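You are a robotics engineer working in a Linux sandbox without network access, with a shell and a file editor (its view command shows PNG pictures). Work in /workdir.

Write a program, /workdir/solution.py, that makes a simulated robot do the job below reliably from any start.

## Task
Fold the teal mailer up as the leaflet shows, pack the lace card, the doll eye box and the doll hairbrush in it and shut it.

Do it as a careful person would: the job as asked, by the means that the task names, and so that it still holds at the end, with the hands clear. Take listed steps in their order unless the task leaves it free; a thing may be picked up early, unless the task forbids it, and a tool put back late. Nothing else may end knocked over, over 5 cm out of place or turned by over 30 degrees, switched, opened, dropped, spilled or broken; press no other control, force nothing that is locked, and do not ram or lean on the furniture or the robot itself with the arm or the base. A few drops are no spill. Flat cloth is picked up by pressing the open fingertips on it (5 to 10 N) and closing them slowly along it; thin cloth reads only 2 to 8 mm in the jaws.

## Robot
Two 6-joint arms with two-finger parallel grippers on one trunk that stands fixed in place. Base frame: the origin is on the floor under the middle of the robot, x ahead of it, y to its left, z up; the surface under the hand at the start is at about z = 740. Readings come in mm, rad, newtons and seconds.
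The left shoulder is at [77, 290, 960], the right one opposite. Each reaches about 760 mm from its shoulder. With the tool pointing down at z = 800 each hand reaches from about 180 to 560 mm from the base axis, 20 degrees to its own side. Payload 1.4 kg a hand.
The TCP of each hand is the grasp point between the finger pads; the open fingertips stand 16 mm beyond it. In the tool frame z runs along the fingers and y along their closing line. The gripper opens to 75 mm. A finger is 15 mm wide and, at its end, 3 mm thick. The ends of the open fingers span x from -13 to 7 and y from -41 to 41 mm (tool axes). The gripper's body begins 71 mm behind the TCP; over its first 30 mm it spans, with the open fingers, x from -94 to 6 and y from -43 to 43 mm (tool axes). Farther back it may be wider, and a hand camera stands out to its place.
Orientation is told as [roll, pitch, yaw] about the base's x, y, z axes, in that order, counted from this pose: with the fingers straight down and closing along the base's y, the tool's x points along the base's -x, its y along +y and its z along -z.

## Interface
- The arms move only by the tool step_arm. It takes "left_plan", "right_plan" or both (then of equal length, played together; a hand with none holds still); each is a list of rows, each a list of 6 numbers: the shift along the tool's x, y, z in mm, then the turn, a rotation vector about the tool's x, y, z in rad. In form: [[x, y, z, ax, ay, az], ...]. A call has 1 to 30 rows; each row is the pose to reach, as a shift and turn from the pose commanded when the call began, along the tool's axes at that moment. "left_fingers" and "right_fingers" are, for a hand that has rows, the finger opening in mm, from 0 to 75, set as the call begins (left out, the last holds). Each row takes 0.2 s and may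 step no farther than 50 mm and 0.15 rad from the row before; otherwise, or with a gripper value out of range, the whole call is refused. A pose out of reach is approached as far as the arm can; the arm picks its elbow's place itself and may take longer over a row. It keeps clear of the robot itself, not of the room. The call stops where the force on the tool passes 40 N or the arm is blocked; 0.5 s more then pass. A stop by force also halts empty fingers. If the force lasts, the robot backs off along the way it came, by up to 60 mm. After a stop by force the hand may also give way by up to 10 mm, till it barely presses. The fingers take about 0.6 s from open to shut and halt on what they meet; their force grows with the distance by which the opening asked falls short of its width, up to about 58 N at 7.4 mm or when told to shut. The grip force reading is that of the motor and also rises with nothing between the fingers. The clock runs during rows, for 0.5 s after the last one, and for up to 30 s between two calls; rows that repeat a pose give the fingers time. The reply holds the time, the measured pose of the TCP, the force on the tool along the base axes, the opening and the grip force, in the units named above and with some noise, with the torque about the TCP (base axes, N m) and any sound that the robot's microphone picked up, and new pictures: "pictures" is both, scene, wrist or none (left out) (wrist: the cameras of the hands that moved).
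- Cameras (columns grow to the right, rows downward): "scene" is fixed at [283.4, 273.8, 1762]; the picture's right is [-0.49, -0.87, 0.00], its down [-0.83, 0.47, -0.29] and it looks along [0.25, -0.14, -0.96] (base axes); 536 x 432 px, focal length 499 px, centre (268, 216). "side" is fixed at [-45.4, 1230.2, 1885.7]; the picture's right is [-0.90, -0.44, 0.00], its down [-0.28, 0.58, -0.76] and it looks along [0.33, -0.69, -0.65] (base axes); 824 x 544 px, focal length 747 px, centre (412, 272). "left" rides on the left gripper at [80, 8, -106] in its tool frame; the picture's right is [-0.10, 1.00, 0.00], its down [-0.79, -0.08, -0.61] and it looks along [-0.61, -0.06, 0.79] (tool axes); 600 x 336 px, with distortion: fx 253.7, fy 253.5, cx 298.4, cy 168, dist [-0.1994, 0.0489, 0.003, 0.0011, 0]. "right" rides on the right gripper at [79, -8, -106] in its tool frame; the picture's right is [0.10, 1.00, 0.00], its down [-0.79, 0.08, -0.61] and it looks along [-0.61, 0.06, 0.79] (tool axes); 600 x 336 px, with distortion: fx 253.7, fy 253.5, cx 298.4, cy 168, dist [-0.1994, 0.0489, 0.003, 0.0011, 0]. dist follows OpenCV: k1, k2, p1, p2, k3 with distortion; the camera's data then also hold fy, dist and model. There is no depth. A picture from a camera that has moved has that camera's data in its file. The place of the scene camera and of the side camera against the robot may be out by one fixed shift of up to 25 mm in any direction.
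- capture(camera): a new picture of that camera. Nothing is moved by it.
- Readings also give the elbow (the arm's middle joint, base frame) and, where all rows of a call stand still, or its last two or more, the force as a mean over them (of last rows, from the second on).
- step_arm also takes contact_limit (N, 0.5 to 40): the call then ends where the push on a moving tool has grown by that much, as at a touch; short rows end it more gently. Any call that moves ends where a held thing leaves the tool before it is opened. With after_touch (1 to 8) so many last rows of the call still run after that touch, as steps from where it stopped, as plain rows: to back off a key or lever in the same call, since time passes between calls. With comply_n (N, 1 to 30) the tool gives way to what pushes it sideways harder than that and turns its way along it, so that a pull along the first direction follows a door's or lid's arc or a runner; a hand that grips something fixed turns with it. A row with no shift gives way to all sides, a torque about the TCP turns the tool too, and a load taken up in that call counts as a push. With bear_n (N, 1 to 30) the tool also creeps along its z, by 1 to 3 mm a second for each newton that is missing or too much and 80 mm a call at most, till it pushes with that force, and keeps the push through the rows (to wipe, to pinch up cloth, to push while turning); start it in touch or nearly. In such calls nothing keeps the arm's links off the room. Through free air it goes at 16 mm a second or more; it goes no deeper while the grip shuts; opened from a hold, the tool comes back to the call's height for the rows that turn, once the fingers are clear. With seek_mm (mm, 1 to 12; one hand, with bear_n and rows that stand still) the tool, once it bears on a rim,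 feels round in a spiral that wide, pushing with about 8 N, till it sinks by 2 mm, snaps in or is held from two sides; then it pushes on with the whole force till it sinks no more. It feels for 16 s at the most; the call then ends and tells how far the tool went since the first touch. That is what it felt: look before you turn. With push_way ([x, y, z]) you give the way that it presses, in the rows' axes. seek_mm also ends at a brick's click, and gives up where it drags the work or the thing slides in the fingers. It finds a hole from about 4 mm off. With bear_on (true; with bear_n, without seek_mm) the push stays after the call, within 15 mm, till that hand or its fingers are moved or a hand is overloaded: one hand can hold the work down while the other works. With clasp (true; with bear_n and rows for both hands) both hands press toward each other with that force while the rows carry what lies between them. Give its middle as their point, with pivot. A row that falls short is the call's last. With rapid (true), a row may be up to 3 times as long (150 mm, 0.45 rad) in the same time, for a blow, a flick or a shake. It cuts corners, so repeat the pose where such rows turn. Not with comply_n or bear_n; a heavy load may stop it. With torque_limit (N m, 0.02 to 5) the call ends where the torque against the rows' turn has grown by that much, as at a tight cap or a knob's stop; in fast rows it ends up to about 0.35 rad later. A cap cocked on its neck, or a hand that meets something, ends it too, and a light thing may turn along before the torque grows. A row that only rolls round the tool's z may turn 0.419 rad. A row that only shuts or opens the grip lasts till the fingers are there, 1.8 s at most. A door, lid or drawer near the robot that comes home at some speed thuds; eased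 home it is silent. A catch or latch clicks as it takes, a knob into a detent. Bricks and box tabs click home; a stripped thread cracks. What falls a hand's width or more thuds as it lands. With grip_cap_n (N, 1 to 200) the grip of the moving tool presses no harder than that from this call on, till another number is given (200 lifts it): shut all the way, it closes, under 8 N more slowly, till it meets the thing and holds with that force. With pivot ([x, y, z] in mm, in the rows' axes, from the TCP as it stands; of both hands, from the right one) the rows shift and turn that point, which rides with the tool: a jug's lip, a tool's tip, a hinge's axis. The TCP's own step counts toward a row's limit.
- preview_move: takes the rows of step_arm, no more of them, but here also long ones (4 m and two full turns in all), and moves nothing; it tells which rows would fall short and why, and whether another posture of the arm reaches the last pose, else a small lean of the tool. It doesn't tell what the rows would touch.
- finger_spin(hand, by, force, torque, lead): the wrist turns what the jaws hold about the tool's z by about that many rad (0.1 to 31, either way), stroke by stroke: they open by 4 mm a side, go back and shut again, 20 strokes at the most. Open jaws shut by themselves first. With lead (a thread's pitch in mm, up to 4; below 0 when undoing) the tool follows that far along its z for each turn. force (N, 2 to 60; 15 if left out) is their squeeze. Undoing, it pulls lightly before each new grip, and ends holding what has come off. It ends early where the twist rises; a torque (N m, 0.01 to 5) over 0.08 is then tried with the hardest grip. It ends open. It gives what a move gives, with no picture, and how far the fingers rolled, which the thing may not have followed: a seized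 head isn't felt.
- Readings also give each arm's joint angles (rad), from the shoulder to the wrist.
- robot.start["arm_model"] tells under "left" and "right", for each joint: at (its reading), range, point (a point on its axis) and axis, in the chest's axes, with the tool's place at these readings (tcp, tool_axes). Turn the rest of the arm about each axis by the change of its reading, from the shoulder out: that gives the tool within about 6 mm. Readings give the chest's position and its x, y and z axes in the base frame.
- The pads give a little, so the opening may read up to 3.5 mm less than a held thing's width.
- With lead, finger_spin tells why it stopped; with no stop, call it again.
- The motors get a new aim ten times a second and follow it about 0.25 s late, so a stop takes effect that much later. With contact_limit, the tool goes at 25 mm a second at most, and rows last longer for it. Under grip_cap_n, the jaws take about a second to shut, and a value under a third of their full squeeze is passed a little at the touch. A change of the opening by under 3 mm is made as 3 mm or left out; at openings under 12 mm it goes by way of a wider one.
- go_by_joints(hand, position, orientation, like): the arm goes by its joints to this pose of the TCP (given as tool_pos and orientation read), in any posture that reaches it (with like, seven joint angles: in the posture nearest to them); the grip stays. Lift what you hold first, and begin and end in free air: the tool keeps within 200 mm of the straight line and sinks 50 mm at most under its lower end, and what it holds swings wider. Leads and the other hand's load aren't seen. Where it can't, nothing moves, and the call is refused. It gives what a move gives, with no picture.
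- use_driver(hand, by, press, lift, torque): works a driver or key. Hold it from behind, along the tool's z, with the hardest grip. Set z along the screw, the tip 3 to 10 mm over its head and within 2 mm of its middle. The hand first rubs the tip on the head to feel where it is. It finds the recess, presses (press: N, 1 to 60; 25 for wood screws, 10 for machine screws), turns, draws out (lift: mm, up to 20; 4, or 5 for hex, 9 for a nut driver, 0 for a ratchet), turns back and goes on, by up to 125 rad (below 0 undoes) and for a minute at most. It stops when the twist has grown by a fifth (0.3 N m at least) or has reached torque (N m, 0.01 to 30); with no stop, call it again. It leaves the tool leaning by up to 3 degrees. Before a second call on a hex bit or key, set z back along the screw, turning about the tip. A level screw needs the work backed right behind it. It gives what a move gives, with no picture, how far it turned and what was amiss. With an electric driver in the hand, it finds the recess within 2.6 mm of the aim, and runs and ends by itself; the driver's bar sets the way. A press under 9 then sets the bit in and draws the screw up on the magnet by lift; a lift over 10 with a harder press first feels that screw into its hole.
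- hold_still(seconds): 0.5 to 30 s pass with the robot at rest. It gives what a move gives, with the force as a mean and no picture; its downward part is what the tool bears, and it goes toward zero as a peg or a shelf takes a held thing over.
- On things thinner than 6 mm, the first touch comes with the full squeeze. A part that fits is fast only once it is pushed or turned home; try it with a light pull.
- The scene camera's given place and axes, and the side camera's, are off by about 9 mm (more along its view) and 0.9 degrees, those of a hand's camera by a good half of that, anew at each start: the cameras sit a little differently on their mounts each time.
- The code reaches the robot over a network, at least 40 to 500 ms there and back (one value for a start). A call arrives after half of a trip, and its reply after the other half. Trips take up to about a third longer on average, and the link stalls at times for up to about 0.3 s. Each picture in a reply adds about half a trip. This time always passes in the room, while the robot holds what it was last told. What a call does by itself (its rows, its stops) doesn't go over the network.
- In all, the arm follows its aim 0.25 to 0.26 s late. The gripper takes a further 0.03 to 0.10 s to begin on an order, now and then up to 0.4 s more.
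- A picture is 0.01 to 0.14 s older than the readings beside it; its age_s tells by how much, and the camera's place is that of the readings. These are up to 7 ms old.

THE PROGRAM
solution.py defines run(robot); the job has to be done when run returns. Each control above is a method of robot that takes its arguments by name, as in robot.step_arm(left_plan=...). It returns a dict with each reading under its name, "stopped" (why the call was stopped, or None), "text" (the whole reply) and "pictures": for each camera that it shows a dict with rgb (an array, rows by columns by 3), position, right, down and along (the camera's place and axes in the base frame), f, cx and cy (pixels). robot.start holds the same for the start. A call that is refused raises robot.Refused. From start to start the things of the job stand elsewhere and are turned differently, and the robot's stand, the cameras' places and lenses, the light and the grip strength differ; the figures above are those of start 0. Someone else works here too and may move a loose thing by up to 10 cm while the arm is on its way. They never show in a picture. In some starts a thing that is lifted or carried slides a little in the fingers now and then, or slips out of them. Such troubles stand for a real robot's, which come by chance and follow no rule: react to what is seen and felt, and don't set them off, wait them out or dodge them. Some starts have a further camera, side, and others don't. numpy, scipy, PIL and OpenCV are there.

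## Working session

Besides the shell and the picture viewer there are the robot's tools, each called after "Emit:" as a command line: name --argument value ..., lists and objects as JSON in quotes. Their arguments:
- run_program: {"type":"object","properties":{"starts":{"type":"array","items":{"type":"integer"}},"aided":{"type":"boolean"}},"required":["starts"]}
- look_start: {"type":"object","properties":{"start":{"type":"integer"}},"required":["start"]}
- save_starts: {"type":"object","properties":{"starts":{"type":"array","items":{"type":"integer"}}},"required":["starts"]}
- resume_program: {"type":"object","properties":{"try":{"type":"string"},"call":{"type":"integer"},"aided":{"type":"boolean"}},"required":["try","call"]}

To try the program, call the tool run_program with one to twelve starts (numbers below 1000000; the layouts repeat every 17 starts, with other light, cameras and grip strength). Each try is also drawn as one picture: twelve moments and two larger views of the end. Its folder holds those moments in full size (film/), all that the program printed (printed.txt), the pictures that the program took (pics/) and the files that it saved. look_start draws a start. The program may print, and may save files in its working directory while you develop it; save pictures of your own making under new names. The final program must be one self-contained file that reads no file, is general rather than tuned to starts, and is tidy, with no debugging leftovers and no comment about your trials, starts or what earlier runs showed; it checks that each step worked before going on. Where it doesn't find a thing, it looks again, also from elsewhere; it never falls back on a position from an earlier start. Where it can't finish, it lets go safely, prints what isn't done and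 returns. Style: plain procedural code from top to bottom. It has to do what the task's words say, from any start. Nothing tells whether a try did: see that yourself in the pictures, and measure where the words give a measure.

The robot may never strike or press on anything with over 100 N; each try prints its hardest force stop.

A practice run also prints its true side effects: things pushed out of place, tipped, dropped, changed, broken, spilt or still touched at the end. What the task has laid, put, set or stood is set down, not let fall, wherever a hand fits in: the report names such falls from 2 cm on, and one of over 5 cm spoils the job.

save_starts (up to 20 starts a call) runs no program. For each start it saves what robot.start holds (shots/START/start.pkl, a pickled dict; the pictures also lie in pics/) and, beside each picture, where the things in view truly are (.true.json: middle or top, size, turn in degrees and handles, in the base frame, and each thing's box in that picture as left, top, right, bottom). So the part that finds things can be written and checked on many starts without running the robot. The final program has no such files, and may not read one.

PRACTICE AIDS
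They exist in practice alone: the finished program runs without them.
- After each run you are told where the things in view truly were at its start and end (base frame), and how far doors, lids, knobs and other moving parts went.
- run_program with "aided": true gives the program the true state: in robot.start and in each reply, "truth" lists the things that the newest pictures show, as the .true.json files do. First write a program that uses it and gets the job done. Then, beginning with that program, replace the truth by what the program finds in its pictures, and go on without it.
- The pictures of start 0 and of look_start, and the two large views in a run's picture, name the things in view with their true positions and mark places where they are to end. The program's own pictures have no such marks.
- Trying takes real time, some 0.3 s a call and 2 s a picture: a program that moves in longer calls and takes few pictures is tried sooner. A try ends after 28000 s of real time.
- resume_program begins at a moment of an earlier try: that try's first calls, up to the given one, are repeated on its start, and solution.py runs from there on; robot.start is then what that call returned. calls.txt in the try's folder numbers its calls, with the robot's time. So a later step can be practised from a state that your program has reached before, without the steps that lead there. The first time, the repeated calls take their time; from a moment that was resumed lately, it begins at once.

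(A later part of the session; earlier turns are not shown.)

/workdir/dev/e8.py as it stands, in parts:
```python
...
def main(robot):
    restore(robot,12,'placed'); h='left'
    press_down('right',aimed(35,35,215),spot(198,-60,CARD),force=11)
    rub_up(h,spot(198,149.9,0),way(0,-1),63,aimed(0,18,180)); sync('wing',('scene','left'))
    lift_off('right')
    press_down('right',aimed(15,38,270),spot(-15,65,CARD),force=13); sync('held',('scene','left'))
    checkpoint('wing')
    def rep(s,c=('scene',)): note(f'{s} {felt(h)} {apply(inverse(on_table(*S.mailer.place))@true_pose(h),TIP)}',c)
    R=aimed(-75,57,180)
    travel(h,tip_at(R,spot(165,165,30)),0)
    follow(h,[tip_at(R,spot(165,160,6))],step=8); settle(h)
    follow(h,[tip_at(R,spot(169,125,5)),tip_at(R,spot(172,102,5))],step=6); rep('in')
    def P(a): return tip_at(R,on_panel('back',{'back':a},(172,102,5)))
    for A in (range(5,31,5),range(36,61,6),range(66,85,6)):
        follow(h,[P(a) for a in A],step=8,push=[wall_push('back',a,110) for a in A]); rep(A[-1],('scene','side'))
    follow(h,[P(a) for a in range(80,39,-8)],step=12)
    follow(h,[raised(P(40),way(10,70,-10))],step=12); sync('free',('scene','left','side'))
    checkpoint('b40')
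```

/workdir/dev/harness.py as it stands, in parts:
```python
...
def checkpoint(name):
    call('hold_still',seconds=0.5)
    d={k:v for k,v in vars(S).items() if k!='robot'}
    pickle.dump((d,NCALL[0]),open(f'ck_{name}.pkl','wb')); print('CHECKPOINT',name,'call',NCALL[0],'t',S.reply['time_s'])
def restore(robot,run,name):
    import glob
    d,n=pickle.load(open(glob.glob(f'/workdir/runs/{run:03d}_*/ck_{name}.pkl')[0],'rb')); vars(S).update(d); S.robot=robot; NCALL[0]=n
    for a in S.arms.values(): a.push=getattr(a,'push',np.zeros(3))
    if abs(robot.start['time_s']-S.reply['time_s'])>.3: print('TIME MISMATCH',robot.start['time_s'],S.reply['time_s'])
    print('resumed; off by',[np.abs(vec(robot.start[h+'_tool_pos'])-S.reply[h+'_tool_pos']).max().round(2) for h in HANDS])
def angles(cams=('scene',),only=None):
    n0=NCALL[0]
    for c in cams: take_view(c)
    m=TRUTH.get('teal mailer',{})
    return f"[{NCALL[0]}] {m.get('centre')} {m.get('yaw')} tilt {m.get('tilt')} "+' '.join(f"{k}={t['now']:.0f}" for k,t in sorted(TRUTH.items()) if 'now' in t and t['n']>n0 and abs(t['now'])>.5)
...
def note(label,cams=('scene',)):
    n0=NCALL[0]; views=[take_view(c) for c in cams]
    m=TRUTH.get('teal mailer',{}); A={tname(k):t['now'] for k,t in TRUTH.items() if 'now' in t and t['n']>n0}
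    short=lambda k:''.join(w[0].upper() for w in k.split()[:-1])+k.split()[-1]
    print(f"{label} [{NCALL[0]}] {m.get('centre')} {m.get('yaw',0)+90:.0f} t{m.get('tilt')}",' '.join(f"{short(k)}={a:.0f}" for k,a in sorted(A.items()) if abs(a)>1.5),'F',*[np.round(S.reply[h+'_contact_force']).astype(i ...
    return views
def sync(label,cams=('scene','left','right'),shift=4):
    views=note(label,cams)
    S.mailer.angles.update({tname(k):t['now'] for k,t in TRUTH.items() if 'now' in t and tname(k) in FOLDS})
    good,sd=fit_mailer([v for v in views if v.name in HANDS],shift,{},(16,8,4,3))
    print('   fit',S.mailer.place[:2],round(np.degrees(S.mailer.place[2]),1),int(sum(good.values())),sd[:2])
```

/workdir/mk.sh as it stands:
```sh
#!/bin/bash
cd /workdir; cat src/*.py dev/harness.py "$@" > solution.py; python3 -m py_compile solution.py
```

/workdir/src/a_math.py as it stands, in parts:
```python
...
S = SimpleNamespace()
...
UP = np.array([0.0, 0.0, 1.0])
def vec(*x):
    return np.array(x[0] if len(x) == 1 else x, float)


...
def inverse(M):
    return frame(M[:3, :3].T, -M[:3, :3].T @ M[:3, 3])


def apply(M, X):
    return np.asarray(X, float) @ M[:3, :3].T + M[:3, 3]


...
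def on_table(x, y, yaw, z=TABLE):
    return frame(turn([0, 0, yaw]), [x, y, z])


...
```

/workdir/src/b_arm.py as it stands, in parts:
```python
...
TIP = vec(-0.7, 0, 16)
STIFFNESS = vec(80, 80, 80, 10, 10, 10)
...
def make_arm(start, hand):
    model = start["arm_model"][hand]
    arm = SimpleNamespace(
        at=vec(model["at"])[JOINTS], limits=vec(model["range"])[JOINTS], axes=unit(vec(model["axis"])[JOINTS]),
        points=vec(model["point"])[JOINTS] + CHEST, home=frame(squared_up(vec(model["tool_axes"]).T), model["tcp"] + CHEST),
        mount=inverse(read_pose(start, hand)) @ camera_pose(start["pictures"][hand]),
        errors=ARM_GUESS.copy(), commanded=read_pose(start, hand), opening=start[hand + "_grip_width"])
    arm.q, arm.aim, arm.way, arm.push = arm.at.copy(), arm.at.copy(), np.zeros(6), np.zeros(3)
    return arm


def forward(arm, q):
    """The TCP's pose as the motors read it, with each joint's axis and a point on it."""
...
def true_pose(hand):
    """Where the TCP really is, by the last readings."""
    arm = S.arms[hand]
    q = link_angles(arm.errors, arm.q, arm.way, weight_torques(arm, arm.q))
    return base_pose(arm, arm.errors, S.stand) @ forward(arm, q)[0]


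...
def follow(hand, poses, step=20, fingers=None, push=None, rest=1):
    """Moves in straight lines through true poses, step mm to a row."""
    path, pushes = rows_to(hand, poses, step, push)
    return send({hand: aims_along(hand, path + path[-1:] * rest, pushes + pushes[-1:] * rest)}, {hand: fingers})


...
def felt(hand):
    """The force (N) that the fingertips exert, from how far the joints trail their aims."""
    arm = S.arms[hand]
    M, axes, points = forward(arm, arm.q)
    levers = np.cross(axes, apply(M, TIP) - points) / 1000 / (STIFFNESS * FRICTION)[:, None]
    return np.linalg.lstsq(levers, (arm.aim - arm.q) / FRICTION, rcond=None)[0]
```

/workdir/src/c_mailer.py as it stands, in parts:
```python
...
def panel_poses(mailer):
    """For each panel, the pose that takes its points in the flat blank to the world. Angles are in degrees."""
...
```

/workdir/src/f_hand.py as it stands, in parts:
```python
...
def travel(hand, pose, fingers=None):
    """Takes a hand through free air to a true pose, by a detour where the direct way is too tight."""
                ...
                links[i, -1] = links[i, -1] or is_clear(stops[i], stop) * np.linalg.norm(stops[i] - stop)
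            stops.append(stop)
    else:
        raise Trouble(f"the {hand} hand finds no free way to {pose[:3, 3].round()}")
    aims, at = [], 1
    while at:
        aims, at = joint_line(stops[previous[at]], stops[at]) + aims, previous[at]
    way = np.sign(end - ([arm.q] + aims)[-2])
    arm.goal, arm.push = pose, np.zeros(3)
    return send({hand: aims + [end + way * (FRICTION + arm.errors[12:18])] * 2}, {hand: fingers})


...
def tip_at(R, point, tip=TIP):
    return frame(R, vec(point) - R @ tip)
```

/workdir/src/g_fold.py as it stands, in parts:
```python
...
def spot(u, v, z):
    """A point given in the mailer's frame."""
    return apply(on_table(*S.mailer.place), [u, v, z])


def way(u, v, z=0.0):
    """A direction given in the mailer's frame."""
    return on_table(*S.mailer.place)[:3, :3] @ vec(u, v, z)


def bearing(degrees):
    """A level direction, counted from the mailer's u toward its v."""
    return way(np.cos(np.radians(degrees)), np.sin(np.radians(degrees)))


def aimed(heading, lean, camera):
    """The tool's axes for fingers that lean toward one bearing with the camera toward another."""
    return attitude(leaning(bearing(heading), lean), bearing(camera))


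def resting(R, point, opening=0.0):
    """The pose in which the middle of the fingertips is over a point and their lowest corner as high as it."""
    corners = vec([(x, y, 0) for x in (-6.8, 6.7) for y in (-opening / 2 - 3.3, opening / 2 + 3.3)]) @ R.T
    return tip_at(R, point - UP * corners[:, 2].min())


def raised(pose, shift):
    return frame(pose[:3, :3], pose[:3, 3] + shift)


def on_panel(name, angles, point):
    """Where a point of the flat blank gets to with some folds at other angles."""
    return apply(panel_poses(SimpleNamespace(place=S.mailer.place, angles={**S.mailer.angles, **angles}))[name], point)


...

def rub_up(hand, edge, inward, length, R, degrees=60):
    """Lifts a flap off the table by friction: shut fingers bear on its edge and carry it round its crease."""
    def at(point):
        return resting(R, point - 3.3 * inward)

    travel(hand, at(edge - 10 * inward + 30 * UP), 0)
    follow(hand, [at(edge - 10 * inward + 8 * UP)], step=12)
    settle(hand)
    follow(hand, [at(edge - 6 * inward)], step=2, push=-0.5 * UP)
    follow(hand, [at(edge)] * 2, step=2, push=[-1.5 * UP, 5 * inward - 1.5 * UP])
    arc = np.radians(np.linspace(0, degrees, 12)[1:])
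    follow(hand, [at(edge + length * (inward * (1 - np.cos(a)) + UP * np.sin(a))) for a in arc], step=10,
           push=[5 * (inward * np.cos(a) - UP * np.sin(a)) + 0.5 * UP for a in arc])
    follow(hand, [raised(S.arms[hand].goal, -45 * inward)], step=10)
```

Emit:
resume_program --try "012_start5" --call 102 --aided true

```text
start 5: the program ran to its end; ended at 252 s after 84 calls; force stops 0; side effects: mailer lid is still touched; picture: runs/017_start5/film.png
truly, at the start (base frame, mm): teal mailer middle [386.0, 19.0, 741.0], turned -92.0 degrees; lace card middle [515.0, -240.0, 748.0], turned 31.0 degrees; teal mailer inside top [390.0, 19.0, 743.0], turned -92.0 degrees; doll eye box middle [673.0, -175.0, 748.0], turned -64.0 degrees; doll hairbrush middle [595.0, -211.0, 748.0], turned -94.0 degrees; teal mailer front wall middle [288.0, 23.0, 741.0], turned to 0.0 degrees (shut 90.0, open 0.0); teal mailer left front ear middle [293.0, 145.0, 741.0], turned to -0.0 degrees (shut 90.0, open 0.0); teal mailer right front ear middle [285.0, -100.0, 741.0], turned to -0.0 degrees (shut 90.0, open 0.0); teal mailer left outer wall middle [391.0, 154.0, 741.0], turned to 0.0 degrees (shut 90.0, open 0.0); teal mailer right outer wall middle [381.0, -116.0, 741.0], turned to -0.0 degrees (shut 90.0, open 0.0); teal mailer left wall top middle [392.0, 194.0, 741.0], turned to 0.0 degrees (shut 90.0, open 0.0); pinned hair strip middle [335.0, -358.0, 756.0], turned 180.0 degrees; teal mailer back wall middle [484.0, 15.0, 741.0], turned to -0.0 degrees (shut 90.0, open 0.0); pinned hair strip middle [335.0, -646.0, 756.0], turned 0.0 degrees; teal mailer right wall top middle [379.0, -156.0, 741.0], turned to 0.0 degrees (shut 90.0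, open 0.0); teal mailer left inner wall middle [393.0, 233.0, 741.0], turned to 0.0 degrees (shut 90.0, open 0.0)
truly, at the end (base frame, mm): teal mailer middle [371.0, 97.0, 742.0], turned -91.0 degrees; lace card middle [515.0, -240.0, 748.0], turned 31.0 degrees; teal mailer inside top [375.0, 97.0, 743.0], turned -91.0 degrees; doll eye box middle [673.0, -175.0, 748.0], turned -64.0 degrees; doll hairbrush middle [595.0, -211.0, 748.0], turned -94.0 degrees; teal mailer left lid wing middle [568.0, 207.0, 744.0], turned to 5.3 degrees (shut 90.0, open 0.0); teal mailer right lid wing middle [563.0, -21.0, 742.0], turned to 0.2 degrees (shut 90.0, open 0.0); teal mailer lid middle [565.0, 93.0, 741.0], turned to 0.0 degrees (shut 90.0, open 0.0); teal mailer left back ear middle [470.0, 218.0, 742.0], turned to 0.0 degrees (shut 90.0, open 0.0); teal mailer right back ear middle [465.0, -27.0, 742.0], turned to 0.1 degrees (shut 90.0, open 0.0); teal mailer back wall middle [469.0, 95.0, 741.0], turned to -0.0 degrees (shut 90.0, open 0.0); teal mailer tuck flap middle [658.0, 91.0, 742.0], turned to 0.1 degrees (shut 90.0, open 0.0); teal mailer left outer wall middle [374.0, 232.0, 742.0], turned to 0.1 degrees (shut 90.0, open 0.0); teal mailer left wall top middle [374.0, 272.0, 742.0], turned to -0.0 degrees (shut 90.0, open 0.0); teal mailer right outer wall middle [368.0, -38.0, 742.0], turned to 0.0 degrees (shut 90.0, open 0.0); teal mailer left inner wall middle [375.0, 311.0, 742.0], turned to -0.0 degrees (shut 90.0, open 0.0)
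truly, parts that move: teal mailer front wall turns from 90 (shut) to 0 (open) degrees: 0 at the start, 0 to 0.1 on the way, 0.1 at the end; teal mailer left front ear turns from 90 (shut) to 0 (open) degrees: -0 at the start, -0 to -0 on the way, 0 at the end; teal mailer right front ear turns from 90 (shut) to 0 (open) degrees: -0 at the start, -0 to -0 on the way, -0 at the end; teal mailer left outer wall turns from 90 (shut) to 0 (open) degrees: 0 at the start, 0 to 0.1 on the way, 0.1 at the end; teal mailer right outer wall turns from 90 (shut) to 0 (open) degrees: -0 at the start, -0 to -0 on the way, 0 at the end; teal mailer left wall top turns from 90 (shut) to 0 (open) degrees: 0 at the start, 0 to 0 on the way, -0 at the end; teal mailer back wall turns from 90 (shut) to 0 (open) degrees: -0 at the start, -0 to -0 on the way, -0 at the end; teal mailer right wall top turns from 90 (shut) to 0 (open) degrees: 0 at the start, 0 to 0 on the way, 0 at the end
resumed; off by [np.float64(0.1), np.float64(0.1)]
left wing 5 (3.2,-1.4,-0.3)F(5,-2.2) -0 | (2.7,-1.4,-0.1)F(4,3.0) 0 | (2.6,-1.4,1.2)F(4,2.1) 1 | (2.7,-1.1,3.3)F(4,0.3) 3 | (2.7,-0.9,3.6)F(4,0.9) 3 | (3.3,-1.7,7.1)F(4,2.8) 7 | (4.5,-1.3,10.3)F(4,3.1) 10 | (5.5,-1.3,14.6)F(4,4.0) 13 | (37.5,-8.3,24.3)F(0,3.9) 0 | (-33.6,-3.0,29.9)F(-1,1.4) 0
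left wing 8 (4.8,-3.7,-0.3)F(7,-3.1) 0 | (4.0,-3.7,-0.1)F(7,1.3) 0 | (4.3,-3.5,0.4)F(7,3.5) 1 | (4.3,-3.4,0.8)F(7,3.8) 1 | (4.9,-2.9,3.7)F(6,3.4) 4 | (4.8,-2.5,4.6)F(6,4.0) 4 | (5.8,-2.3,9.4)F(7,3.4) 9 | (7.4,-2.5,14.9)F(7,2.5) 14 | (9.1,-2.7,20.6)F(6,2.8) 19 | (-33.9,-3.2,28.2)F(-0,2.0) 4
left wing 8 (5.3,-2.2,-0.5)F(8,-2.2) 3 | (4.4,-1.9,-0.3)F(7,1.6) 3 | (5.1,-1.7,4.5)F(6,2.0) 8 | (5.0,-1.7,4.4)F(7,-0.2) 8 | (5.0,-1.7,4.5)F(6,0.2) 8 | (5.7,-2.3,7.6)F(6,2.7) 11 | (6.7,-1.9,11.5)F(6,1.9) 14 | (8.0,-1.9,14.9)F(6,2.5) 18 | (10.3,-2.1,22.1)F(6,2.5) 24 | (-34.2,-2.8,27.0)F(-0,2.7) 7
real 68 cpu 1
```

```bash
cd /workdir; python3 - <<'E'
s=open('src/g_fold.py').read()
a=s.index('def rub_up'); 
s=s[:a]+'''def rub_up(hand, edge, inward, length, R):
    """Lifts a flap off the table by friction: shut fingers bear on its edge and carry it round its crease."""
    def at(point):
        return resting(R, point - 3.3 * inward)

    travel(hand, at(edge - 12 * inward + 28 * UP), 0)
    follow(hand, [at(edge - 11 * inward + 7 * UP)], step=10)
    follow(hand, [at(edge - 7 * inward), at(edge), at(edge)], step=2, push=[-UP, -1.5 * UP, 8 * inward - 1.5 * UP])
    arc = np.radians(np.linspace(0, 60, 13)[1:])
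    follow(hand, [at(edge + length * (inward * (1 - np.cos(a)) + UP * np.sin(a))) for a in arc], step=10,
           push=[8 * (inward * np.cos(0.85 * a) - UP * np.sin(0.85 * a)) + min(1 + 4 * a, 2) * UP for a in arc])
    follow(hand, [raised(S.arms[hand].goal, -45 * inward)], step=10)
'''
open('src/g_fold.py','w').write(s)
E
sed -i 's/force=11/force=12/' dev/e8.py; ./mk.sh dev/e8.py
```

```text
(no output)
```

Emit:
resume_program --try "012_start5" --call 102 --aided true

```text
start 5: the program ran to its end; ended at 224 s after 40 calls; force stops 0; side effects: mailer is still touched; picture: runs/018_start5/film.png
truly, at the start (base frame, mm): teal mailer middle [386.0, 19.0, 741.0], turned -92.0 degrees; lace card middle [515.0, -240.0, 748.0], turned 31.0 degrees; teal mailer inside top [390.0, 19.0, 743.0], turned -92.0 degrees; doll eye box middle [673.0, -175.0, 748.0], turned -64.0 degrees; doll hairbrush middle [595.0, -211.0, 748.0], turned -94.0 degrees; teal mailer front wall middle [288.0, 23.0, 741.0], turned to 0.0 degrees (shut 90.0, open 0.0); teal mailer left front ear middle [293.0, 145.0, 741.0], turned to -0.0 degrees (shut 90.0, open 0.0); teal mailer right front ear middle [285.0, -100.0, 741.0], turned to -0.0 degrees (shut 90.0, open 0.0); teal mailer left outer wall middle [391.0, 154.0, 741.0], turned to 0.0 degrees (shut 90.0, open 0.0); teal mailer right outer wall middle [381.0, -116.0, 741.0], turned to -0.0 degrees (shut 90.0, open 0.0); teal mailer left wall top middle [392.0, 194.0, 741.0], turned to 0.0 degrees (shut 90.0, open 0.0); pinned hair strip middle [335.0, -358.0, 756.0], turned 180.0 degrees; teal mailer back wall middle [484.0, 15.0, 741.0], turned to -0.0 degrees (shut 90.0, open 0.0); pinned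 hair strip middle [335.0, -646.0, 756.0], turned 0.0 degrees; teal mailer right wall top middle [379.0, -156.0, 741.0], turned to 0.0 degrees (shut 90.0, open 0.0); teal mailer left inner wall middle [393.0, 233.0, 741.0], turned to 0.0 degrees (shut 90.0, open 0.0)
truly, at the end (base frame, mm): teal mailer middle [370.0, 98.0, 741.0], turned -91.0 degrees; lace card middle [515.0, -240.0, 748.0], turned 31.0 degrees; teal mailer inside top [374.0, 98.0, 743.0], turned -91.0 degrees; doll eye box middle [673.0, -175.0, 748.0], turned -64.0 degrees; doll hairbrush middle [595.0, -211.0, 748.0], turned -94.0 degrees; teal mailer left outer wall middle [373.0, 233.0, 742.0], turned to 0.1 degrees (shut 90.0, open 0.0); teal mailer left front ear middle [276.0, 222.0, 742.0], turned to 0.0 degrees (shut 90.0, open 0.0); teal mailer front wall middle [273.0, 99.0, 742.0], turned to 0.1 degrees (shut 90.0, open 0.0); teal mailer left lid wing middle [567.0, 205.0, 754.0], turned to 27.7 degrees (shut 90.0, open 0.0); teal mailer left back ear middle [469.0, 218.0, 742.0], turned to 0.0 degrees (shut 90.0, open 0.0); teal mailer left wall top middle [374.0, 272.0, 742.0], turned to -0.0 degrees (shut 90.0, open 0.0); teal mailer back wall middle [469.0, 96.0, 742.0], turned to 0.0 degrees (shut 90.0, open 0.0); teal mailer left inner wall middle [374.0, 312.0, 742.0], turned to -0.0 degrees (shut 90.0, open 0.0); teal mailer right front ear middle [271.0, -23.0, 742.0], turned to 0.0 degrees (shut 90.0, open 0.0); teal mailer right outer wall middle [368.0, -37.0, 742.0], turned to 0.0 degrees (shut 90.0, open 0.0); teal mailer lid middle [565.0, 94.0, 742.0], turned to -0.1 degrees (shut 90.0, open 0.0)
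truly, parts that move: teal mailer front wall turns from 90 (shut) to 0 (open) degrees: 0 at the start, 0 to 0.1 on the way, 0.1 at the end; teal mailer left front ear turns from 90 (shut) to 0 (open) degrees: -0 at the start, -0 to -0 on the way, 0 at the end; teal mailer right front ear turns from 90 (shut) to 0 (open) degrees: -0 at the start, -0 to -0 on the way, 0 at the end; teal mailer left outer wall turns from 90 (shut) to 0 (open) degrees: 0 at the start, 0 to 0.1 on the way, 0.1 at the end; teal mailer right outer wall turns from 90 (shut) to 0 (open) degrees: -0 at the start, -0 to -0 on the way, 0 at the end; teal mailer left wall top turns from 90 (shut) to 0 (open) degrees: 0 at the start, 0 to 0 on the way, -0 at the end; teal mailer back wall turns from 90 (shut) to 0 (open) degrees: -0 at the start, -0 to -0 on the way, 0 at the end; teal mailer right wall top turns from 90 (shut) to 0 (open) degrees: 0 at the start, -0.1 to 0 on the way, -0.1 at the end
resumed; off by [np.float64(0.1), np.float64(0.1)]
wing [112] [370.0, 98.0, 742.0] -1 t0 Lwing=27 F [5 0 0] [-2 -1 14]
   fit [367.5 102.1] -1.0 92 [0.8 1. ]
held [118] [370.0, 98.0, 741.0] -1 t0 Lwing=27 F [ 3 -1 -1] [-2 -2 14]
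   fit [368.  101.6] -0.9 99 [0.8 1. ]
CHECKPOINT wing call 119 t 194.7
in [ 0.1 -1.2 -0.6] [170.6 104.3   2.2] [127] [370.0, 98.0, 741.0] -1 t0 Lwing=39 F [ 4  3 -2] [-2  0 13]
30 [-1.  -0.2  1.6] [153.8 108.5  53.2] [130] [370.0, 98.0, 741.0] -1 t0 Lwing=28 F [ 4  2 -3] [-1  0 14]
60 [0.4 1.  1.3] [108.9  99.5  97.7] [133] [370.0, 98.0, 741.0] -1 t0 Lwing=28 F [ 4  1 -1] [-1  0 14]
84 [-0.3  0.9  0.9] [ 62.  100.  110.4] [136] [370.0, 98.0, 741.0] -1 t0 Lwing=28 F [ 5  2 -2] [-2  0 14]
free [141] [370.0, 98.0, 741.0] -1 t0 Lwing=28 F [-6 -4  1] [-1  0 13]
   fit [367.9 101.8] -0.9 96 [0.9 0.8]
CHECKPOINT b40 call 142 t 224.0
real 41 cpu 1
```

```bash
cd /workdir; cat > dev/e9.py <<'E'
def main(robot):
    restore(robot,18,'wing'); h='left'
    def rep(s,c=('left','side')): note(f'{s} {felt(h)} {apply(inverse(on_table(*S.mailer.place))@true_pose(h),TIP)}',c)
    R=aimed(-75,60,180)
    travel(h,tip_at(R,spot(175,165,30)),0)
    follow(h,[tip_at(R,spot(175,160,6))],step=8)
    follow(h,[tip_at(R,spot(179,125,5)),tip_at(R,spot(182,98,5))],step=6,push=way(0,-1)); rep('in')
    for z in (8,12,16,20,25,30,40):
        follow(h,[tip_at(R,spot(182,98,z))],step=3,push=way(0,-1.5,1.5)); rep(z)
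E
./mk.sh dev/e9.py
```

```text
(no output)
```

Emit:
resume_program --try "018_start5" --call 119 --aided true

```text
start 5: the program ran to its end; ended at 216 s after 26 calls; force stops 0; side effects: mailer is still touched; mailer left dust is still touched; picture: runs/019_start5/film.png
truly, at the start (base frame, mm): teal mailer middle [386.0, 19.0, 741.0], turned -92.0 degrees; lace card middle [515.0, -240.0, 748.0], turned 31.0 degrees; teal mailer inside top [390.0, 19.0, 743.0], turned -92.0 degrees; doll eye box middle [673.0, -175.0, 748.0], turned -64.0 degrees; doll hairbrush middle [595.0, -211.0, 748.0], turned -94.0 degrees; teal mailer front wall middle [288.0, 23.0, 741.0], turned to 0.0 degrees (shut 90.0, open 0.0); teal mailer left front ear middle [293.0, 145.0, 741.0], turned to -0.0 degrees (shut 90.0, open 0.0); teal mailer right front ear middle [285.0, -100.0, 741.0], turned to -0.0 degrees (shut 90.0, open 0.0); teal mailer left outer wall middle [391.0, 154.0, 741.0], turned to 0.0 degrees (shut 90.0, open 0.0); teal mailer right outer wall middle [381.0, -116.0, 741.0], turned to -0.0 degrees (shut 90.0, open 0.0); teal mailer left wall top middle [392.0, 194.0, 741.0], turned to 0.0 degrees (shut 90.0, open 0.0); pinned hair strip middle [335.0, -358.0, 756.0], turned 180.0 degrees; teal mailer back wall middle [484.0, 15.0, 741.0], turned to -0.0 degrees (shut 90.0, open 0.0); pinned hair strip middle [335.0, -646.0, 756.0], turned 0.0 degrees; teal mailer right wall top middle [379.0, -156.0, 741.0], turned to 0.0 degrees (shut 90.0, open 0.0); teal mailer left inner wall middle [393.0, 233.0, 741.0], turned to 0.0 degrees (shut 90.0, open 0.0)
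truly, at the end (base frame, mm): teal mailer middle [370.0, 98.0, 741.0], turned -91.0 degrees; lace card middle [515.0, -240.0, 748.0], turned 31.0 degrees; teal mailer inside top [374.0, 97.0, 743.0], turned -91.0 degrees; doll eye box middle [673.0, -175.0, 748.0], turned -64.0 degrees; doll hairbrush middle [595.0, -211.0, 748.0], turned -94.0 degrees; teal mailer left lid wing middle [559.0, 200.0, 789.0], turned to 46.5 degrees (shut 90.0, open 0.0); teal mailer left outer wall middle [373.0, 233.0, 742.0], turned to 0.1 degrees (shut 90.0, open 0.0); teal mailer left back ear middle [469.0, 218.0, 748.0], turned to 0.0 degrees (shut 90.0, open 0.0); teal mailer left front ear middle [276.0, 222.0, 742.0], turned to 0.0 degrees (shut 90.0, open 0.0); teal mailer front wall middle [273.0, 99.0, 742.0], turned to 0.1 degrees (shut 90.0, open 0.0); teal mailer lid middle [562.0, 94.0, 770.0], turned to 2.6 degrees (shut 90.0, open 0.0); teal mailer left wall top middle [374.0, 272.0, 742.0], turned to -0.0 degrees (shut 90.0, open 0.0); teal mailer back wall middle [468.0, 96.0, 749.0], turned to 11.2 degrees (shut 90.0, open 0.0); teal mailer left inner wall middle [375.0, 312.0, 742.0], turned to -0.0 degrees (shut 90.0, open 0.0); teal mailer tuck flap middle [652.0, 92.0, 792.0], turned to 0.1 degrees (shut 90.0, open 0.0); teal mailer right front ear middle [271.0, -23.0, 742.0], turned to 0.0 degrees (shut 90.0, open 0.0)
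truly, parts that move: teal mailer front wall turns from 90 (shut) to 0 (open) degrees: 0 at the start, 0 to 0.1 on the way, 0.1 at the end; teal mailer left front ear turns from 90 (shut) to 0 (open) degrees: -0 at the start, -0 to -0 on the way, 0 at the end; teal mailer right front ear turns from 90 (shut) to 0 (open) degrees: -0 at the start, -0 to -0 on the way, 0 at the end; teal mailer left outer wall turns from 90 (shut) to 0 (open) degrees: 0 at the start, 0 to 0.1 on the way, 0.1 at the end; teal mailer right outer wall turns from 90 (shut) to 0 (open) degrees: -0 at the start, -0 to -0 on the way, 0 at the end; teal mailer left wall top turns from 90 (shut) to 0 (open) degrees: 0 at the start, 0 to 0 on the way, -0 at the end; teal mailer back wall turns from 90 (shut) to 0 (open) degrees: -0 at the start, -0 to 11.2 on the way, 11.2 at the end; teal mailer right wall top turns from 90 (shut) to 0 (open) degrees: 0 at the start, -0.1 to 0 on the way, -0.1 at the end
resumed; off by [np.float64(0.1), np.float64(0.1)]
in [ 1.1 -1.9 -0.9] [179.2  97.3   2.8] [124] [370.0, 98.0, 741.0] -1 t0 Lwing=41 F [ 5  3 -2] [-2 -1 14]
8 [ 0.5 -1.4  0.7] [179.3  94.7   7.3] [127] [370.0, 98.0, 741.0] -1 t0 Lwing=45 F [ 5  3 -3] [-1 -1 13]
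12 [-0.4  0.2  1.5] [179.1  95.6  11.1] [130] [370.0, 98.0, 741.0] -1 t0 back=3 Lwing=45 F [ 3  1 -3] [-1  0 14]
16 [-0.1  0.2  1.6] [178.4  95.   14.5] [133] [370.0, 98.0, 741.0] -1 t0 back=5 Lwing=45 F [-1  0 -4] [-2 -1 14]
20 [-0.8  0.4  1.6] [177.9  95.1  18.3] [136] [370.0, 98.0, 741.0] -1 t0 back=6 Lwing=46 F [ 5  2 -4] [-1 -1 13]
25 [0.4 0.1 1.8] [177.3  95.2  21.8] [139] [370.0, 98.0, 741.0] -1 t0 back=8 Lwing=46 F [-2  1 -3] [-1  0 14]
30 [-0.1  0.1  1.7] [177.5  96.1  23.9] [142] [370.0, 98.0, 741.0] -1 t0 back=8 Lwing=46 F [ 3  2 -5] [-2  0 14]
40 [-0.2 -0.3  1.8] [177.3  98.8  33.2] [145] [370.0, 98.0, 741.0] -1 t0 back=11 Lwing=46 lid=3 F [ 4  1 -4] [ 0  0 14]
real 22 cpu 1
```

```bash
cd /workdir; cat >> src/b_arm.py <<'E'


def fingertip(hand):
    return apply(true_pose(hand), TIP)


def guide(hand, poses, pushes=None, most=6.0, extra=None, step=6):
    """Leads the fingertips through poses against a load, adding up to most newtons where they trail. Gives what it added."""
    arm, extra = S.arms[hand], np.zeros(3) if extra is None else extra
    for pose, push in zip(poses, np.broadcast_to(np.zeros(3) if pushes is None else pushes, (len(poses), 3))):
        follow(hand, [pose], step=step, push=push + extra, rest=0)
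        M, axes, points = forward(arm, arm.q)
        levers = np.cross(axes, apply(M, TIP) - points)
        give = levers.T @ (levers / STIFFNESS[:, None]) / 1000
        extra = extra + 0.7 * np.linalg.solve(give + 1.5 * np.eye(3), apply(pose, TIP) - fingertip(hand))
        extra *= min(1, most / (np.linalg.norm(extra) + 1e-9))
    return extra
E
cat > dev/e9.py <<'E'
def normal_of(name,angle): return on_panel(name,{name:angle},(0,0,1))-on_panel(name,{name:angle},(0,0,0))
def main(robot):
    restore(robot,18,'wing'); h='left'
    def rep(s,c=('side',)): note(f'{s} push {S.arms[h].push} tip {apply(inverse(on_table(*S.mailer.place)),fingertip(h))} lag {apply(S.arms[h].goal,TIP)-fingertip(h)}',c)
    R=aimed(-75,60,180)
    travel(h,tip_at(R,spot(178,165,30)),0)
    follow(h,[tip_at(R,spot(178,160,6))],step=8)
    follow(h,[tip_at(R,spot(180,125,5)),tip_at(R,spot(182,98,5))],step=6,push=way(0,-1)); rep('in')
    def P(a): return tip_at(R,on_panel('back',{'back':a},(182,96,5)))
    x=None
    for A in ((2,4,7,10),(14,18,22,26),(30,35,40,45),(50,55,60,65),(70,75,80)):
        x=guide(h,[P(a) for a in A],[1.5*normal_of('back',a)+way(0,-1) for a in A],extra=x); rep(A[-1],('side','left'))
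    follow(h,[P(a) for a in range(72,30,-8)],step=12)
    follow(h,[raised(P(32),way(10,70,-10))],step=12); sync('free',('scene','left','side'))
    checkpoint('b40')
E
./mk.sh dev/e9.py
```

```text
(no output)
```

Emit:
resume_program --try "018_start5" --call 119 --aided true

```text
start 5: the program ran to its end; ended at 232 s after 39 calls; force stops 0; side effects: mailer is still touched; picture: runs/020_start5/film.png
truly, at the start (base frame, mm): teal mailer middle [386.0, 19.0, 741.0], turned -92.0 degrees; lace card middle [515.0, -240.0, 748.0], turned 31.0 degrees; teal mailer inside top [390.0, 19.0, 743.0], turned -92.0 degrees; doll eye box middle [673.0, -175.0, 748.0], turned -64.0 degrees; doll hairbrush middle [595.0, -211.0, 748.0], turned -94.0 degrees; teal mailer front wall middle [288.0, 23.0, 741.0], turned to 0.0 degrees (shut 90.0, open 0.0); teal mailer left front ear middle [293.0, 145.0, 741.0], turned to -0.0 degrees (shut 90.0, open 0.0); teal mailer right front ear middle [285.0, -100.0, 741.0], turned to -0.0 degrees (shut 90.0, open 0.0); teal mailer left outer wall middle [391.0, 154.0, 741.0], turned to 0.0 degrees (shut 90.0, open 0.0); teal mailer right outer wall middle [381.0, -116.0, 741.0], turned to -0.0 degrees (shut 90.0, open 0.0); teal mailer left wall top middle [392.0, 194.0, 741.0], turned to 0.0 degrees (shut 90.0, open 0.0); pinned hair strip middle [335.0, -358.0, 756.0], turned 180.0 degrees; teal mailer back wall middle [484.0, 15.0, 741.0], turned to -0.0 degrees (shut 90.0, open 0.0); pinned hair strip middle [335.0, -646.0, 756.0], turned 0.0 degrees; teal mailer right wall top middle [379.0, -156.0, 741.0], turned to 0.0 degrees (shut 90.0, open 0.0); teal mailer left inner wall middle [393.0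, 233.0, 741.0], turned to 0.0 degrees (shut 90.0, open 0.0)
truly, at the end (base frame, mm): teal mailer middle [369.0, 96.0, 741.0], turned -92.0 degrees; lace card middle [515.0, -240.0, 748.0], turned 31.0 degrees; teal mailer inside top [373.0, 96.0, 743.0], turned -92.0 degrees; doll eye box middle [673.0, -175.0, 748.0], turned -64.0 degrees; doll hairbrush middle [595.0, -211.0, 748.0], turned -94.0 degrees; teal mailer left lid wing middle [542.0, 200.0, 821.0], turned to 27.8 degrees (shut 90.0, open 0.0); teal mailer left outer wall middle [374.0, 231.0, 742.0], turned to 0.0 degrees (shut 90.0, open 0.0); teal mailer left front ear middle [277.0, 222.0, 742.0], turned to 0.0 degrees (shut 90.0, open 0.0); teal mailer front wall middle [271.0, 100.0, 742.0], turned to 0.1 degrees (shut 90.0, open 0.0); teal mailer left back ear middle [466.0, 215.0, 759.0], turned to 0.0 degrees (shut 90.0, open 0.0); teal mailer left wall top middle [376.0, 271.0, 742.0], turned to -0.0 degrees (shut 90.0, open 0.0); teal mailer back wall middle [462.0, 92.0, 760.0], turned to 30.7 degrees (shut 90.0, open 0.0); teal mailer left inner wall middle [378.0, 310.0, 742.0], turned to -0.0 degrees (shut 90.0, open 0.0); teal mailer lid middle [544.0, 89.0, 810.0], turned to 0.4 degrees (shut 90.0, open 0.0); teal mailer right front ear middle [267.0, -23.0, 742.0], turned to 0.0 degrees (shut 90.0, open 0.0); teal mailer right outer wall middle [364.0, -39.0, 742.0], turned to 0.1 degrees (shut 90.0, open 0.0)
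truly, parts that move: teal mailer front wall turns from 90 (shut) to 0 (open) degrees: 0 at the start, 0 to 0.1 on the way, 0.1 at the end; teal mailer left front ear turns from 90 (shut) to 0 (open) degrees: -0 at the start, -0 to -0 on the way, 0 at the end; teal mailer right front ear turns from 90 (shut) to 0 (open) degrees: -0 at the start, -0 to -0 on the way, 0 at the end; teal mailer left outer wall turns from 90 (shut) to 0 (open) degrees: 0 at the start, 0 to 0.1 on the way, 0 at the end; teal mailer right outer wall turns from 90 (shut) to 0 (open) degrees: -0 at the start, -0 to 0.1 on the way, 0.1 at the end; teal mailer left wall top turns from 90 (shut) to 0 (open) degrees: 0 at the start, 0 to 0 on the way, -0 at the end; teal mailer back wall turns from 90 (shut) to 0 (open) degrees: -0 at the start, -0 to 76.4 on the way, 30.7 at the end; teal mailer right wall top turns from 90 (shut) to 0 (open) degrees: 0 at the start, 0 to 0 on the way, 0 at the end
resumed; off by [np.float64(0.1), np.float64(0.1)]
in push [-0. -1.  0.] tip [179.8  97.3   3.1] lag [2.2 0.7 1.9] [123] [370.0, 98.0, 741.0] -1 t0 Lwing=42 F [ 5  3 -1] [-2  0 13]
10 push [ 0.3 -0.6  1.8] tip [177.3  94.8  22.3] lag [2.2 1.2 3.6] [129] [370.0, 98.0, 741.0] -1 t0 back=8 Lwing=46 F [ 4  2 -4] [-2  0 14]
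26 push [ 0.1 -1.   2.7] tip [169.3  98.6  55.8] lag [-1.1 -2.5  1.7] [135] [370.0, 97.0, 741.0] -1 t0 back=21 Lwing=47 lid=5 F [ 9  4 -6] [-1 -2 14]
45 push [-0.7 -1.5  2.9] tip [144.5  96.4  88.1] lag [-0.3 -0.4  1. ] [141] [369.0, 96.0, 741.0] -2 t0 back=41 Lwing=47 lid=5 F [ 7  2 -4] [-1  0 13]
65 push [-1.6 -1.8  2.6] tip [110.5  96.7 112.6] lag [-1.4 -0.7 -0.5] [147] [369.0, 96.0, 741.0] -2 t0 back=61 Lwing=50 lid=5 F [ 6  2 -3] [-2  0 14]
80 push [-2.  -2.3  2. ] tip [ 78.5  96.9 121.2] lag [ 0.3 -0.9 -0.5] [152] [369.0, 96.0, 741.0] -2 t0 back=76 Lwing=52 lid=5 F [ 7  4 -3] [-2 -1 13]
free [157] [369.0, 96.0, 741.0] -2 t0 back=31 Lwing=28 F [-6 -4  0] [-1 -1 14]
   fit [363.9  99.1] -1.1 81 [2.  1.6]
CHECKPOINT b40 call 158 t 231.8
real 28 cpu 1
```

```bash
cd /workdir; python3 - <<'E'
s=open('src/b_arm.py').read()
a=s.index('def guide(')
s=s[:a]+'''def guide(hand, poses, axes, pushes, most, step=8):
    """Leads the fingertips through poses against a load, pushing harder where they trail.

    The pushes expected and the most that is added to them (N) are given along each pose's own axes.
    """
    arm, count = S.arms[hand], len(poses)
    for pose, R, push in zip(poses, np.broadcast_to(axes, (count, 3, 3)), np.broadcast_to(pushes, (count, 3))):
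        follow(hand, [pose], step=step, push=R @ (push + arm.extra), rest=0)
        M, joints, points = forward(arm, arm.q)
        levers = np.cross(joints, apply(M, TIP) - points)
        give = levers.T @ (levers / STIFFNESS[:, None]) / 1000
        more = 0.7 * np.linalg.solve(give + 1.5 * np.eye(3), apply(pose, TIP) - fingertip(hand))
        arm.extra = np.clip(arm.extra + R.T @ more, -vec(most), most)
'''
s=s.replace("np.zeros(6), np.zeros(3)\n    return arm","np.zeros(6), np.zeros(3)\n    arm.extra = np.zeros(3)\n    return arm")
open('src/b_arm.py','w').write(s)
s=open('src/f_hand.py').read()
s=s.replace("arm.goal, arm.push = pose, np.zeros(3)","arm.goal, arm.push, arm.extra = pose, np.zeros(3), np.zeros(3)")
open('src/f_hand.py','w').write(s)
s=open('dev/harness.py').read()
s=s.replace("a.push=getattr(a,'push',np.zeros(3))","a.push=getattr(a,'push',np.zeros(3)); a.extra=getattr(a,'extra',np.zeros(3))")
s+='''def here(h): return apply(inverse(on_table(*S.mailer.place)),fingertip(h))
def rep(h,s,c=('side',)): note(f'{s} push {S.arms[h].push} x {S.arms[h].extra} tip {here(h)} lag {apply(S.arms[h].goal,TIP)-fingertip(h)}',c)
'''
open('dev/harness.py','w').write(s)
E
cat >> src/g_fold.py <<'E'


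def panel_at(name, angle):
    """A panel's pose with its own fold at another angle."""
    return panel_poses(SimpleNamespace(place=S.mailer.place, angles={**S.mailer.angles, name: angle}))[name]


def sweep(hand, name, point, attitudes, angles, pushes, most):
    """Leads the fingertips round a crease with a point of its panel; forces are along the flat blank's axes."""
    poses = [panel_at(name, angle) for angle in angles]
    guide(hand, [tip_at(attitudes(angle), apply(M, point)) for angle, M in zip(angles, poses)], [M[:3, :3] for M in poses], pushes, most)
    S.mailer.angles[name] = angles[-1]
E
cat > dev/e9.py <<'E'
def main(robot):
    restore(robot,20,'b40'); h='left'; S.mailer.place=vec(366.5,100,np.radians(-1.9))
    def att(a): return aimed(-72,np.interp(a,(15,30,45,90,110,130,150,170),(62,68,74,76,76,70,54,48)),180)
    pt=(116,78,-5)
    start=tip_at(att(20),on_panel('back',{'back':20},pt))
    travel(h,raised(start,90*bearing(108)+5*UP),0)
    follow(h,[start],step=10); rep(h,'under')
    for A in ((27,35,43,50),(58,66,74,82,90),(98,106,114,120)):
        sweep(h,'back',pt,att,A,[(0,0,min(a/15,6)) for a in A],(2,2,6)); rep(h,A[-1],('side','scene'))
    checkpoint('b120')
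    sweep(h,'back',pt,att,(120,),(-5,0,6),(1,2,6)); rep(h,'anchor')
    follow('right',[S.arms['right'].goal,raised(S.arms['right'].goal,way(-15,-25,8)),raised(S.arms['right'].goal,way(-15,-230,50))],step=25); rep(h,'alone',('side','scene'))
    for A in ((128,136,144),(152,158,164),(168,170)):
        sweep(h,'back',pt,att,A,[(-5*(170-a)/50,0,7) for a in A],(1,2,8)); rep(h,A[-1],('side','scene'))
    A=(160,145,130,115,100,85,70)
    follow(h,[tip_at(att(a),on_panel('back',{'back':a},pt)) for a in A],step=12,push=[-UP*f for f in(6,4,3,1,0,0,0)])
    follow(h,[raised(S.arms[h].goal,100*bearing(108)+20*UP)],step=20); sync('free',('scene','side','left'),10)
    checkpoint('back')
E
./mk.sh dev/e9.py
```

```text
(no output)
```

Emit:
resume_program --try "020_start5" --call 158 --aided true

```text
start 5: the program ran to its end; ended at 272 s after 48 calls; force stops 0; side effects: none; picture: runs/021_start5/film.png
truly, at the start (base frame, mm): teal mailer middle [386.0, 19.0, 741.0], turned -92.0 degrees; lace card middle [515.0, -240.0, 748.0], turned 31.0 degrees; teal mailer inside top [390.0, 19.0, 743.0], turned -92.0 degrees; doll eye box middle [673.0, -175.0, 748.0], turned -64.0 degrees; doll hairbrush middle [595.0, -211.0, 748.0], turned -94.0 degrees; teal mailer front wall middle [288.0, 23.0, 741.0], turned to 0.0 degrees (shut 90.0, open 0.0); teal mailer left front ear middle [293.0, 145.0, 741.0], turned to -0.0 degrees (shut 90.0, open 0.0); teal mailer right front ear middle [285.0, -100.0, 741.0], turned to -0.0 degrees (shut 90.0, open 0.0); teal mailer left outer wall middle [391.0, 154.0, 741.0], turned to 0.0 degrees (shut 90.0, open 0.0); teal mailer right outer wall middle [381.0, -116.0, 741.0], turned to -0.0 degrees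 (shut 90.0, open 0.0); teal mailer left wall top middle [392.0, 194.0, 741.0], turned to 0.0 degrees (shut 90.0, open 0.0); pinned hair strip middle [335.0, -358.0, 756.0], turned 180.0 degrees; teal mailer back wall middle [484.0, 15.0, 741.0], turned to -0.0 degrees (shut 90.0, open 0.0); pinned hair strip middle [335.0, -646.0, 756.0], turned 0.0 degrees; teal mailer right wall top middle [379.0, -156.0, 741.0], turned to 0.0 degrees (shut 90.0, open 0.0); teal mailer left inner wall middle [393.0, 233.0, 741.0], turned to 0.0 degrees (shut 90.0, open 0.0)
truly, at the end (base frame, mm): teal mailer middle [364.0, 91.0, 742.0], turned -98.0 degrees; lace card middle [515.0, -240.0, 748.0], turned 31.0 degrees; teal mailer inside top [368.0, 90.0, 743.0], turned -98.0 degrees; doll eye box middle [673.0, -175.0, 748.0], turned -64.0 degrees; doll hairbrush middle [595.0, -211.0, 748.0], turned -94.0 degrees; teal mailer right wall top middle [338.0, -82.0, 742.0], turned to -0.1 degrees (shut 90.0, open 0.0); teal mailer right outer wall middle [344.0, -43.0, 742.0], turned to 0.1 degrees (shut 90.0, open 0.0); teal mailer left inner wall middle [396.0, 303.0, 742.0], turned to -0.0 degrees (shut 90.0, open 0.0); teal mailer right inner wall middle [333.0, -121.0, 742.0], turned to -0.0 degrees (shut 90.0, open 0.0); teal mailer left wall top middle [390.0, 264.0, 742.0], turned to -0.0 degrees (shut 90.0, open 0.0); teal mailer left outer wall middle [384.0, 224.0, 742.0], turned to 0.0 degrees (shut 90.0, open 0.0); teal mailer right front ear middle [251.0, -16.0, 742.0], turned to 0.0 degrees (shut 90.0, open 0.0); teal mailer left back ear middle [476.0, 198.0, 754.0], turned to -0.8 degrees (shut 90.0, open 0.0); teal mailer right back ear middle [439.0, -44.0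, 754.0], turned to 0.1 degrees (shut 90.0, open 0.0); teal mailer left front ear middle [287.0, 226.0, 742.0], turned to 0.1 degrees (shut 90.0, open 0.0); teal mailer left lid wing middle [560.0, 174.0, 801.0], turned to 27.4 degrees (shut 90.0, open 0.0)
truly, parts that move: teal mailer front wall turns from 90 (shut) to 0 (open) degrees: 0 at the start, 0 to 0.2 on the way, 0.2 at the end; teal mailer left front ear turns from 90 (shut) to 0 (open) degrees: -0 at the start, -0 to 0.1 on the way, 0.1 at the end; teal mailer right front ear turns from 90 (shut) to 0 (open) degrees: -0 at the start, -0 to -0 on the way, 0 at the end; teal mailer left outer wall turns from 90 (shut) to 0 (open) degrees: 0 at the start, 0 to 0.1 on the way, 0 at the end; teal mailer right outer wall turns from 90 (shut) to 0 (open) degrees: -0 at the start, -0 to 0.2 on the way, 0.1 at the end; teal mailer left wall top turns from 90 (shut) to 0 (open) degrees: 0 at the start, 0 to 0 on the way, -0 at the end; teal mailer back wall turns from 90 (shut) to 0 (open) degrees: -0 at the start, -0 to 76.4 on the way, 21.3 at the end; teal mailer right wall top turns from 90 (shut) to 0 (open) degrees: 0 at the start, -0.1 to 0 on the way, -0.1 at the end
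resumed; off by [np.float64(0.1), np.float64(0.1)]
under push [0. 0. 0.] x [0. 0. 0.] tip [115.2  79.1  16.2] lag [-0.3 -1.1 -2.2] [161] [364.0, 91.0, 741.0] -8 t0 back=12 Lwing=27 F [2 2 1] [-1  0 14]
50 push [-0.7  0.6  1.3] x [ 0.8  0.4 -2.4] tip [97.9 77.5 39.6] lag [ 3.6  0.4 -0.5] [167] [364.0, 91.0, 741.0] -8 t0 back=20 Lwing=27 F [ 4  2 -4] [-2  0 14]
90 push [-1.6  0.5  0.7] x [ 0.6  0.6 -5.2] tip [62.2 75.6 56.9] lag [ 5.8  2.2 -1. ] [174] [364.0, 91.0, 741.0] -8 t0 back=20 Lwing=27 F [ 2  1 -3] [-2 -1 14]
120 push [-0.   0.6  0.1] x [-0.1  0.4 -6. ] tip [38.  78.7 51.3] lag [ 1.8 -0.7  0.5] [180] [364.0, 91.0, 741.0] -8 t0 back=20 Lwing=27 F [ 2  1 -3] [-2  0 15]
CHECKPOINT b120 call 181 t 250.5
anchor push [ 2.5  0.3 -4.4] x [ 1.  -0.1 -5.6] tip [51.  85.6 38.9] lag [-11.4  -7.3  12.9] [183] [364.0, 91.0, 741.0] -8 t0 back=20 Lwing=27 F [-4 -1  3] [-1 -1 13]
alone push [ 2.5  0.3 -4.4] x [ 1.  -0.1 -5.6] tip [51.2 85.8 39. ] lag [-11.7  -7.5  12.8] [186] [364.0, 91.0, 742.0] -8 t0 back=21 Lwing=27 F [-2  0  1] [ 0  4 -2]
144 push [ 1.3 -0.9 -1. ] x [ 1.  -0.9 -6.9] tip [24.  79.1 37.5] lag [-2.9 -1.1  1.1] [191] [364.0, 91.0, 742.0] -8 t0 back=21 F [ 3  1 -3] [ 0  2 -1]
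164 push [-0.2 -0.5 -0.1] x [ 0.4 -0.3 -7. ] tip [ 6.7 76.3 22.4] lag [4.3 1.5 0.2] [196] [364.0, 91.0, 742.0] -8 t0  F [0 0 2] [ 2  2 -2]
170 push [-0.4 -0.   0.2] x [ 0.2  0.  -7.2] tip [ 5.9 77.1 16.8] lag [3.1 0.8 0.4] [200] [364.0, 91.0, 742.0] -8 t0  F [ 4  1 -3] [ 1  3 -1]
free [205] [364.0, 91.0, 742.0] -8 t0 Lwing=27 F [-1 -4  2] [ 0  2 -2]
   fit [362.5  95.5] -8.3 131 [0.9 0.6]
CHECKPOINT back call 206 t 272.1
real 29 cpu 1
```

```bash
cd /workdir; python3 - <<'E'
s=open('dev/e9.py').read()
s=s.replace("travel(h,raised(start,90*bearing(108)+5*UP),0)","travel(h,raised(start,way(0,95,0)),0)")
s=s.replace("raised(S.arms[h].goal,100*bearing(108)+20*UP)","raised(S.arms[h].goal,way(10,100,0))")
open('dev/e9.py','w').write(s)
E
./mk.sh dev/e9.py
```

```text
(no output)
```

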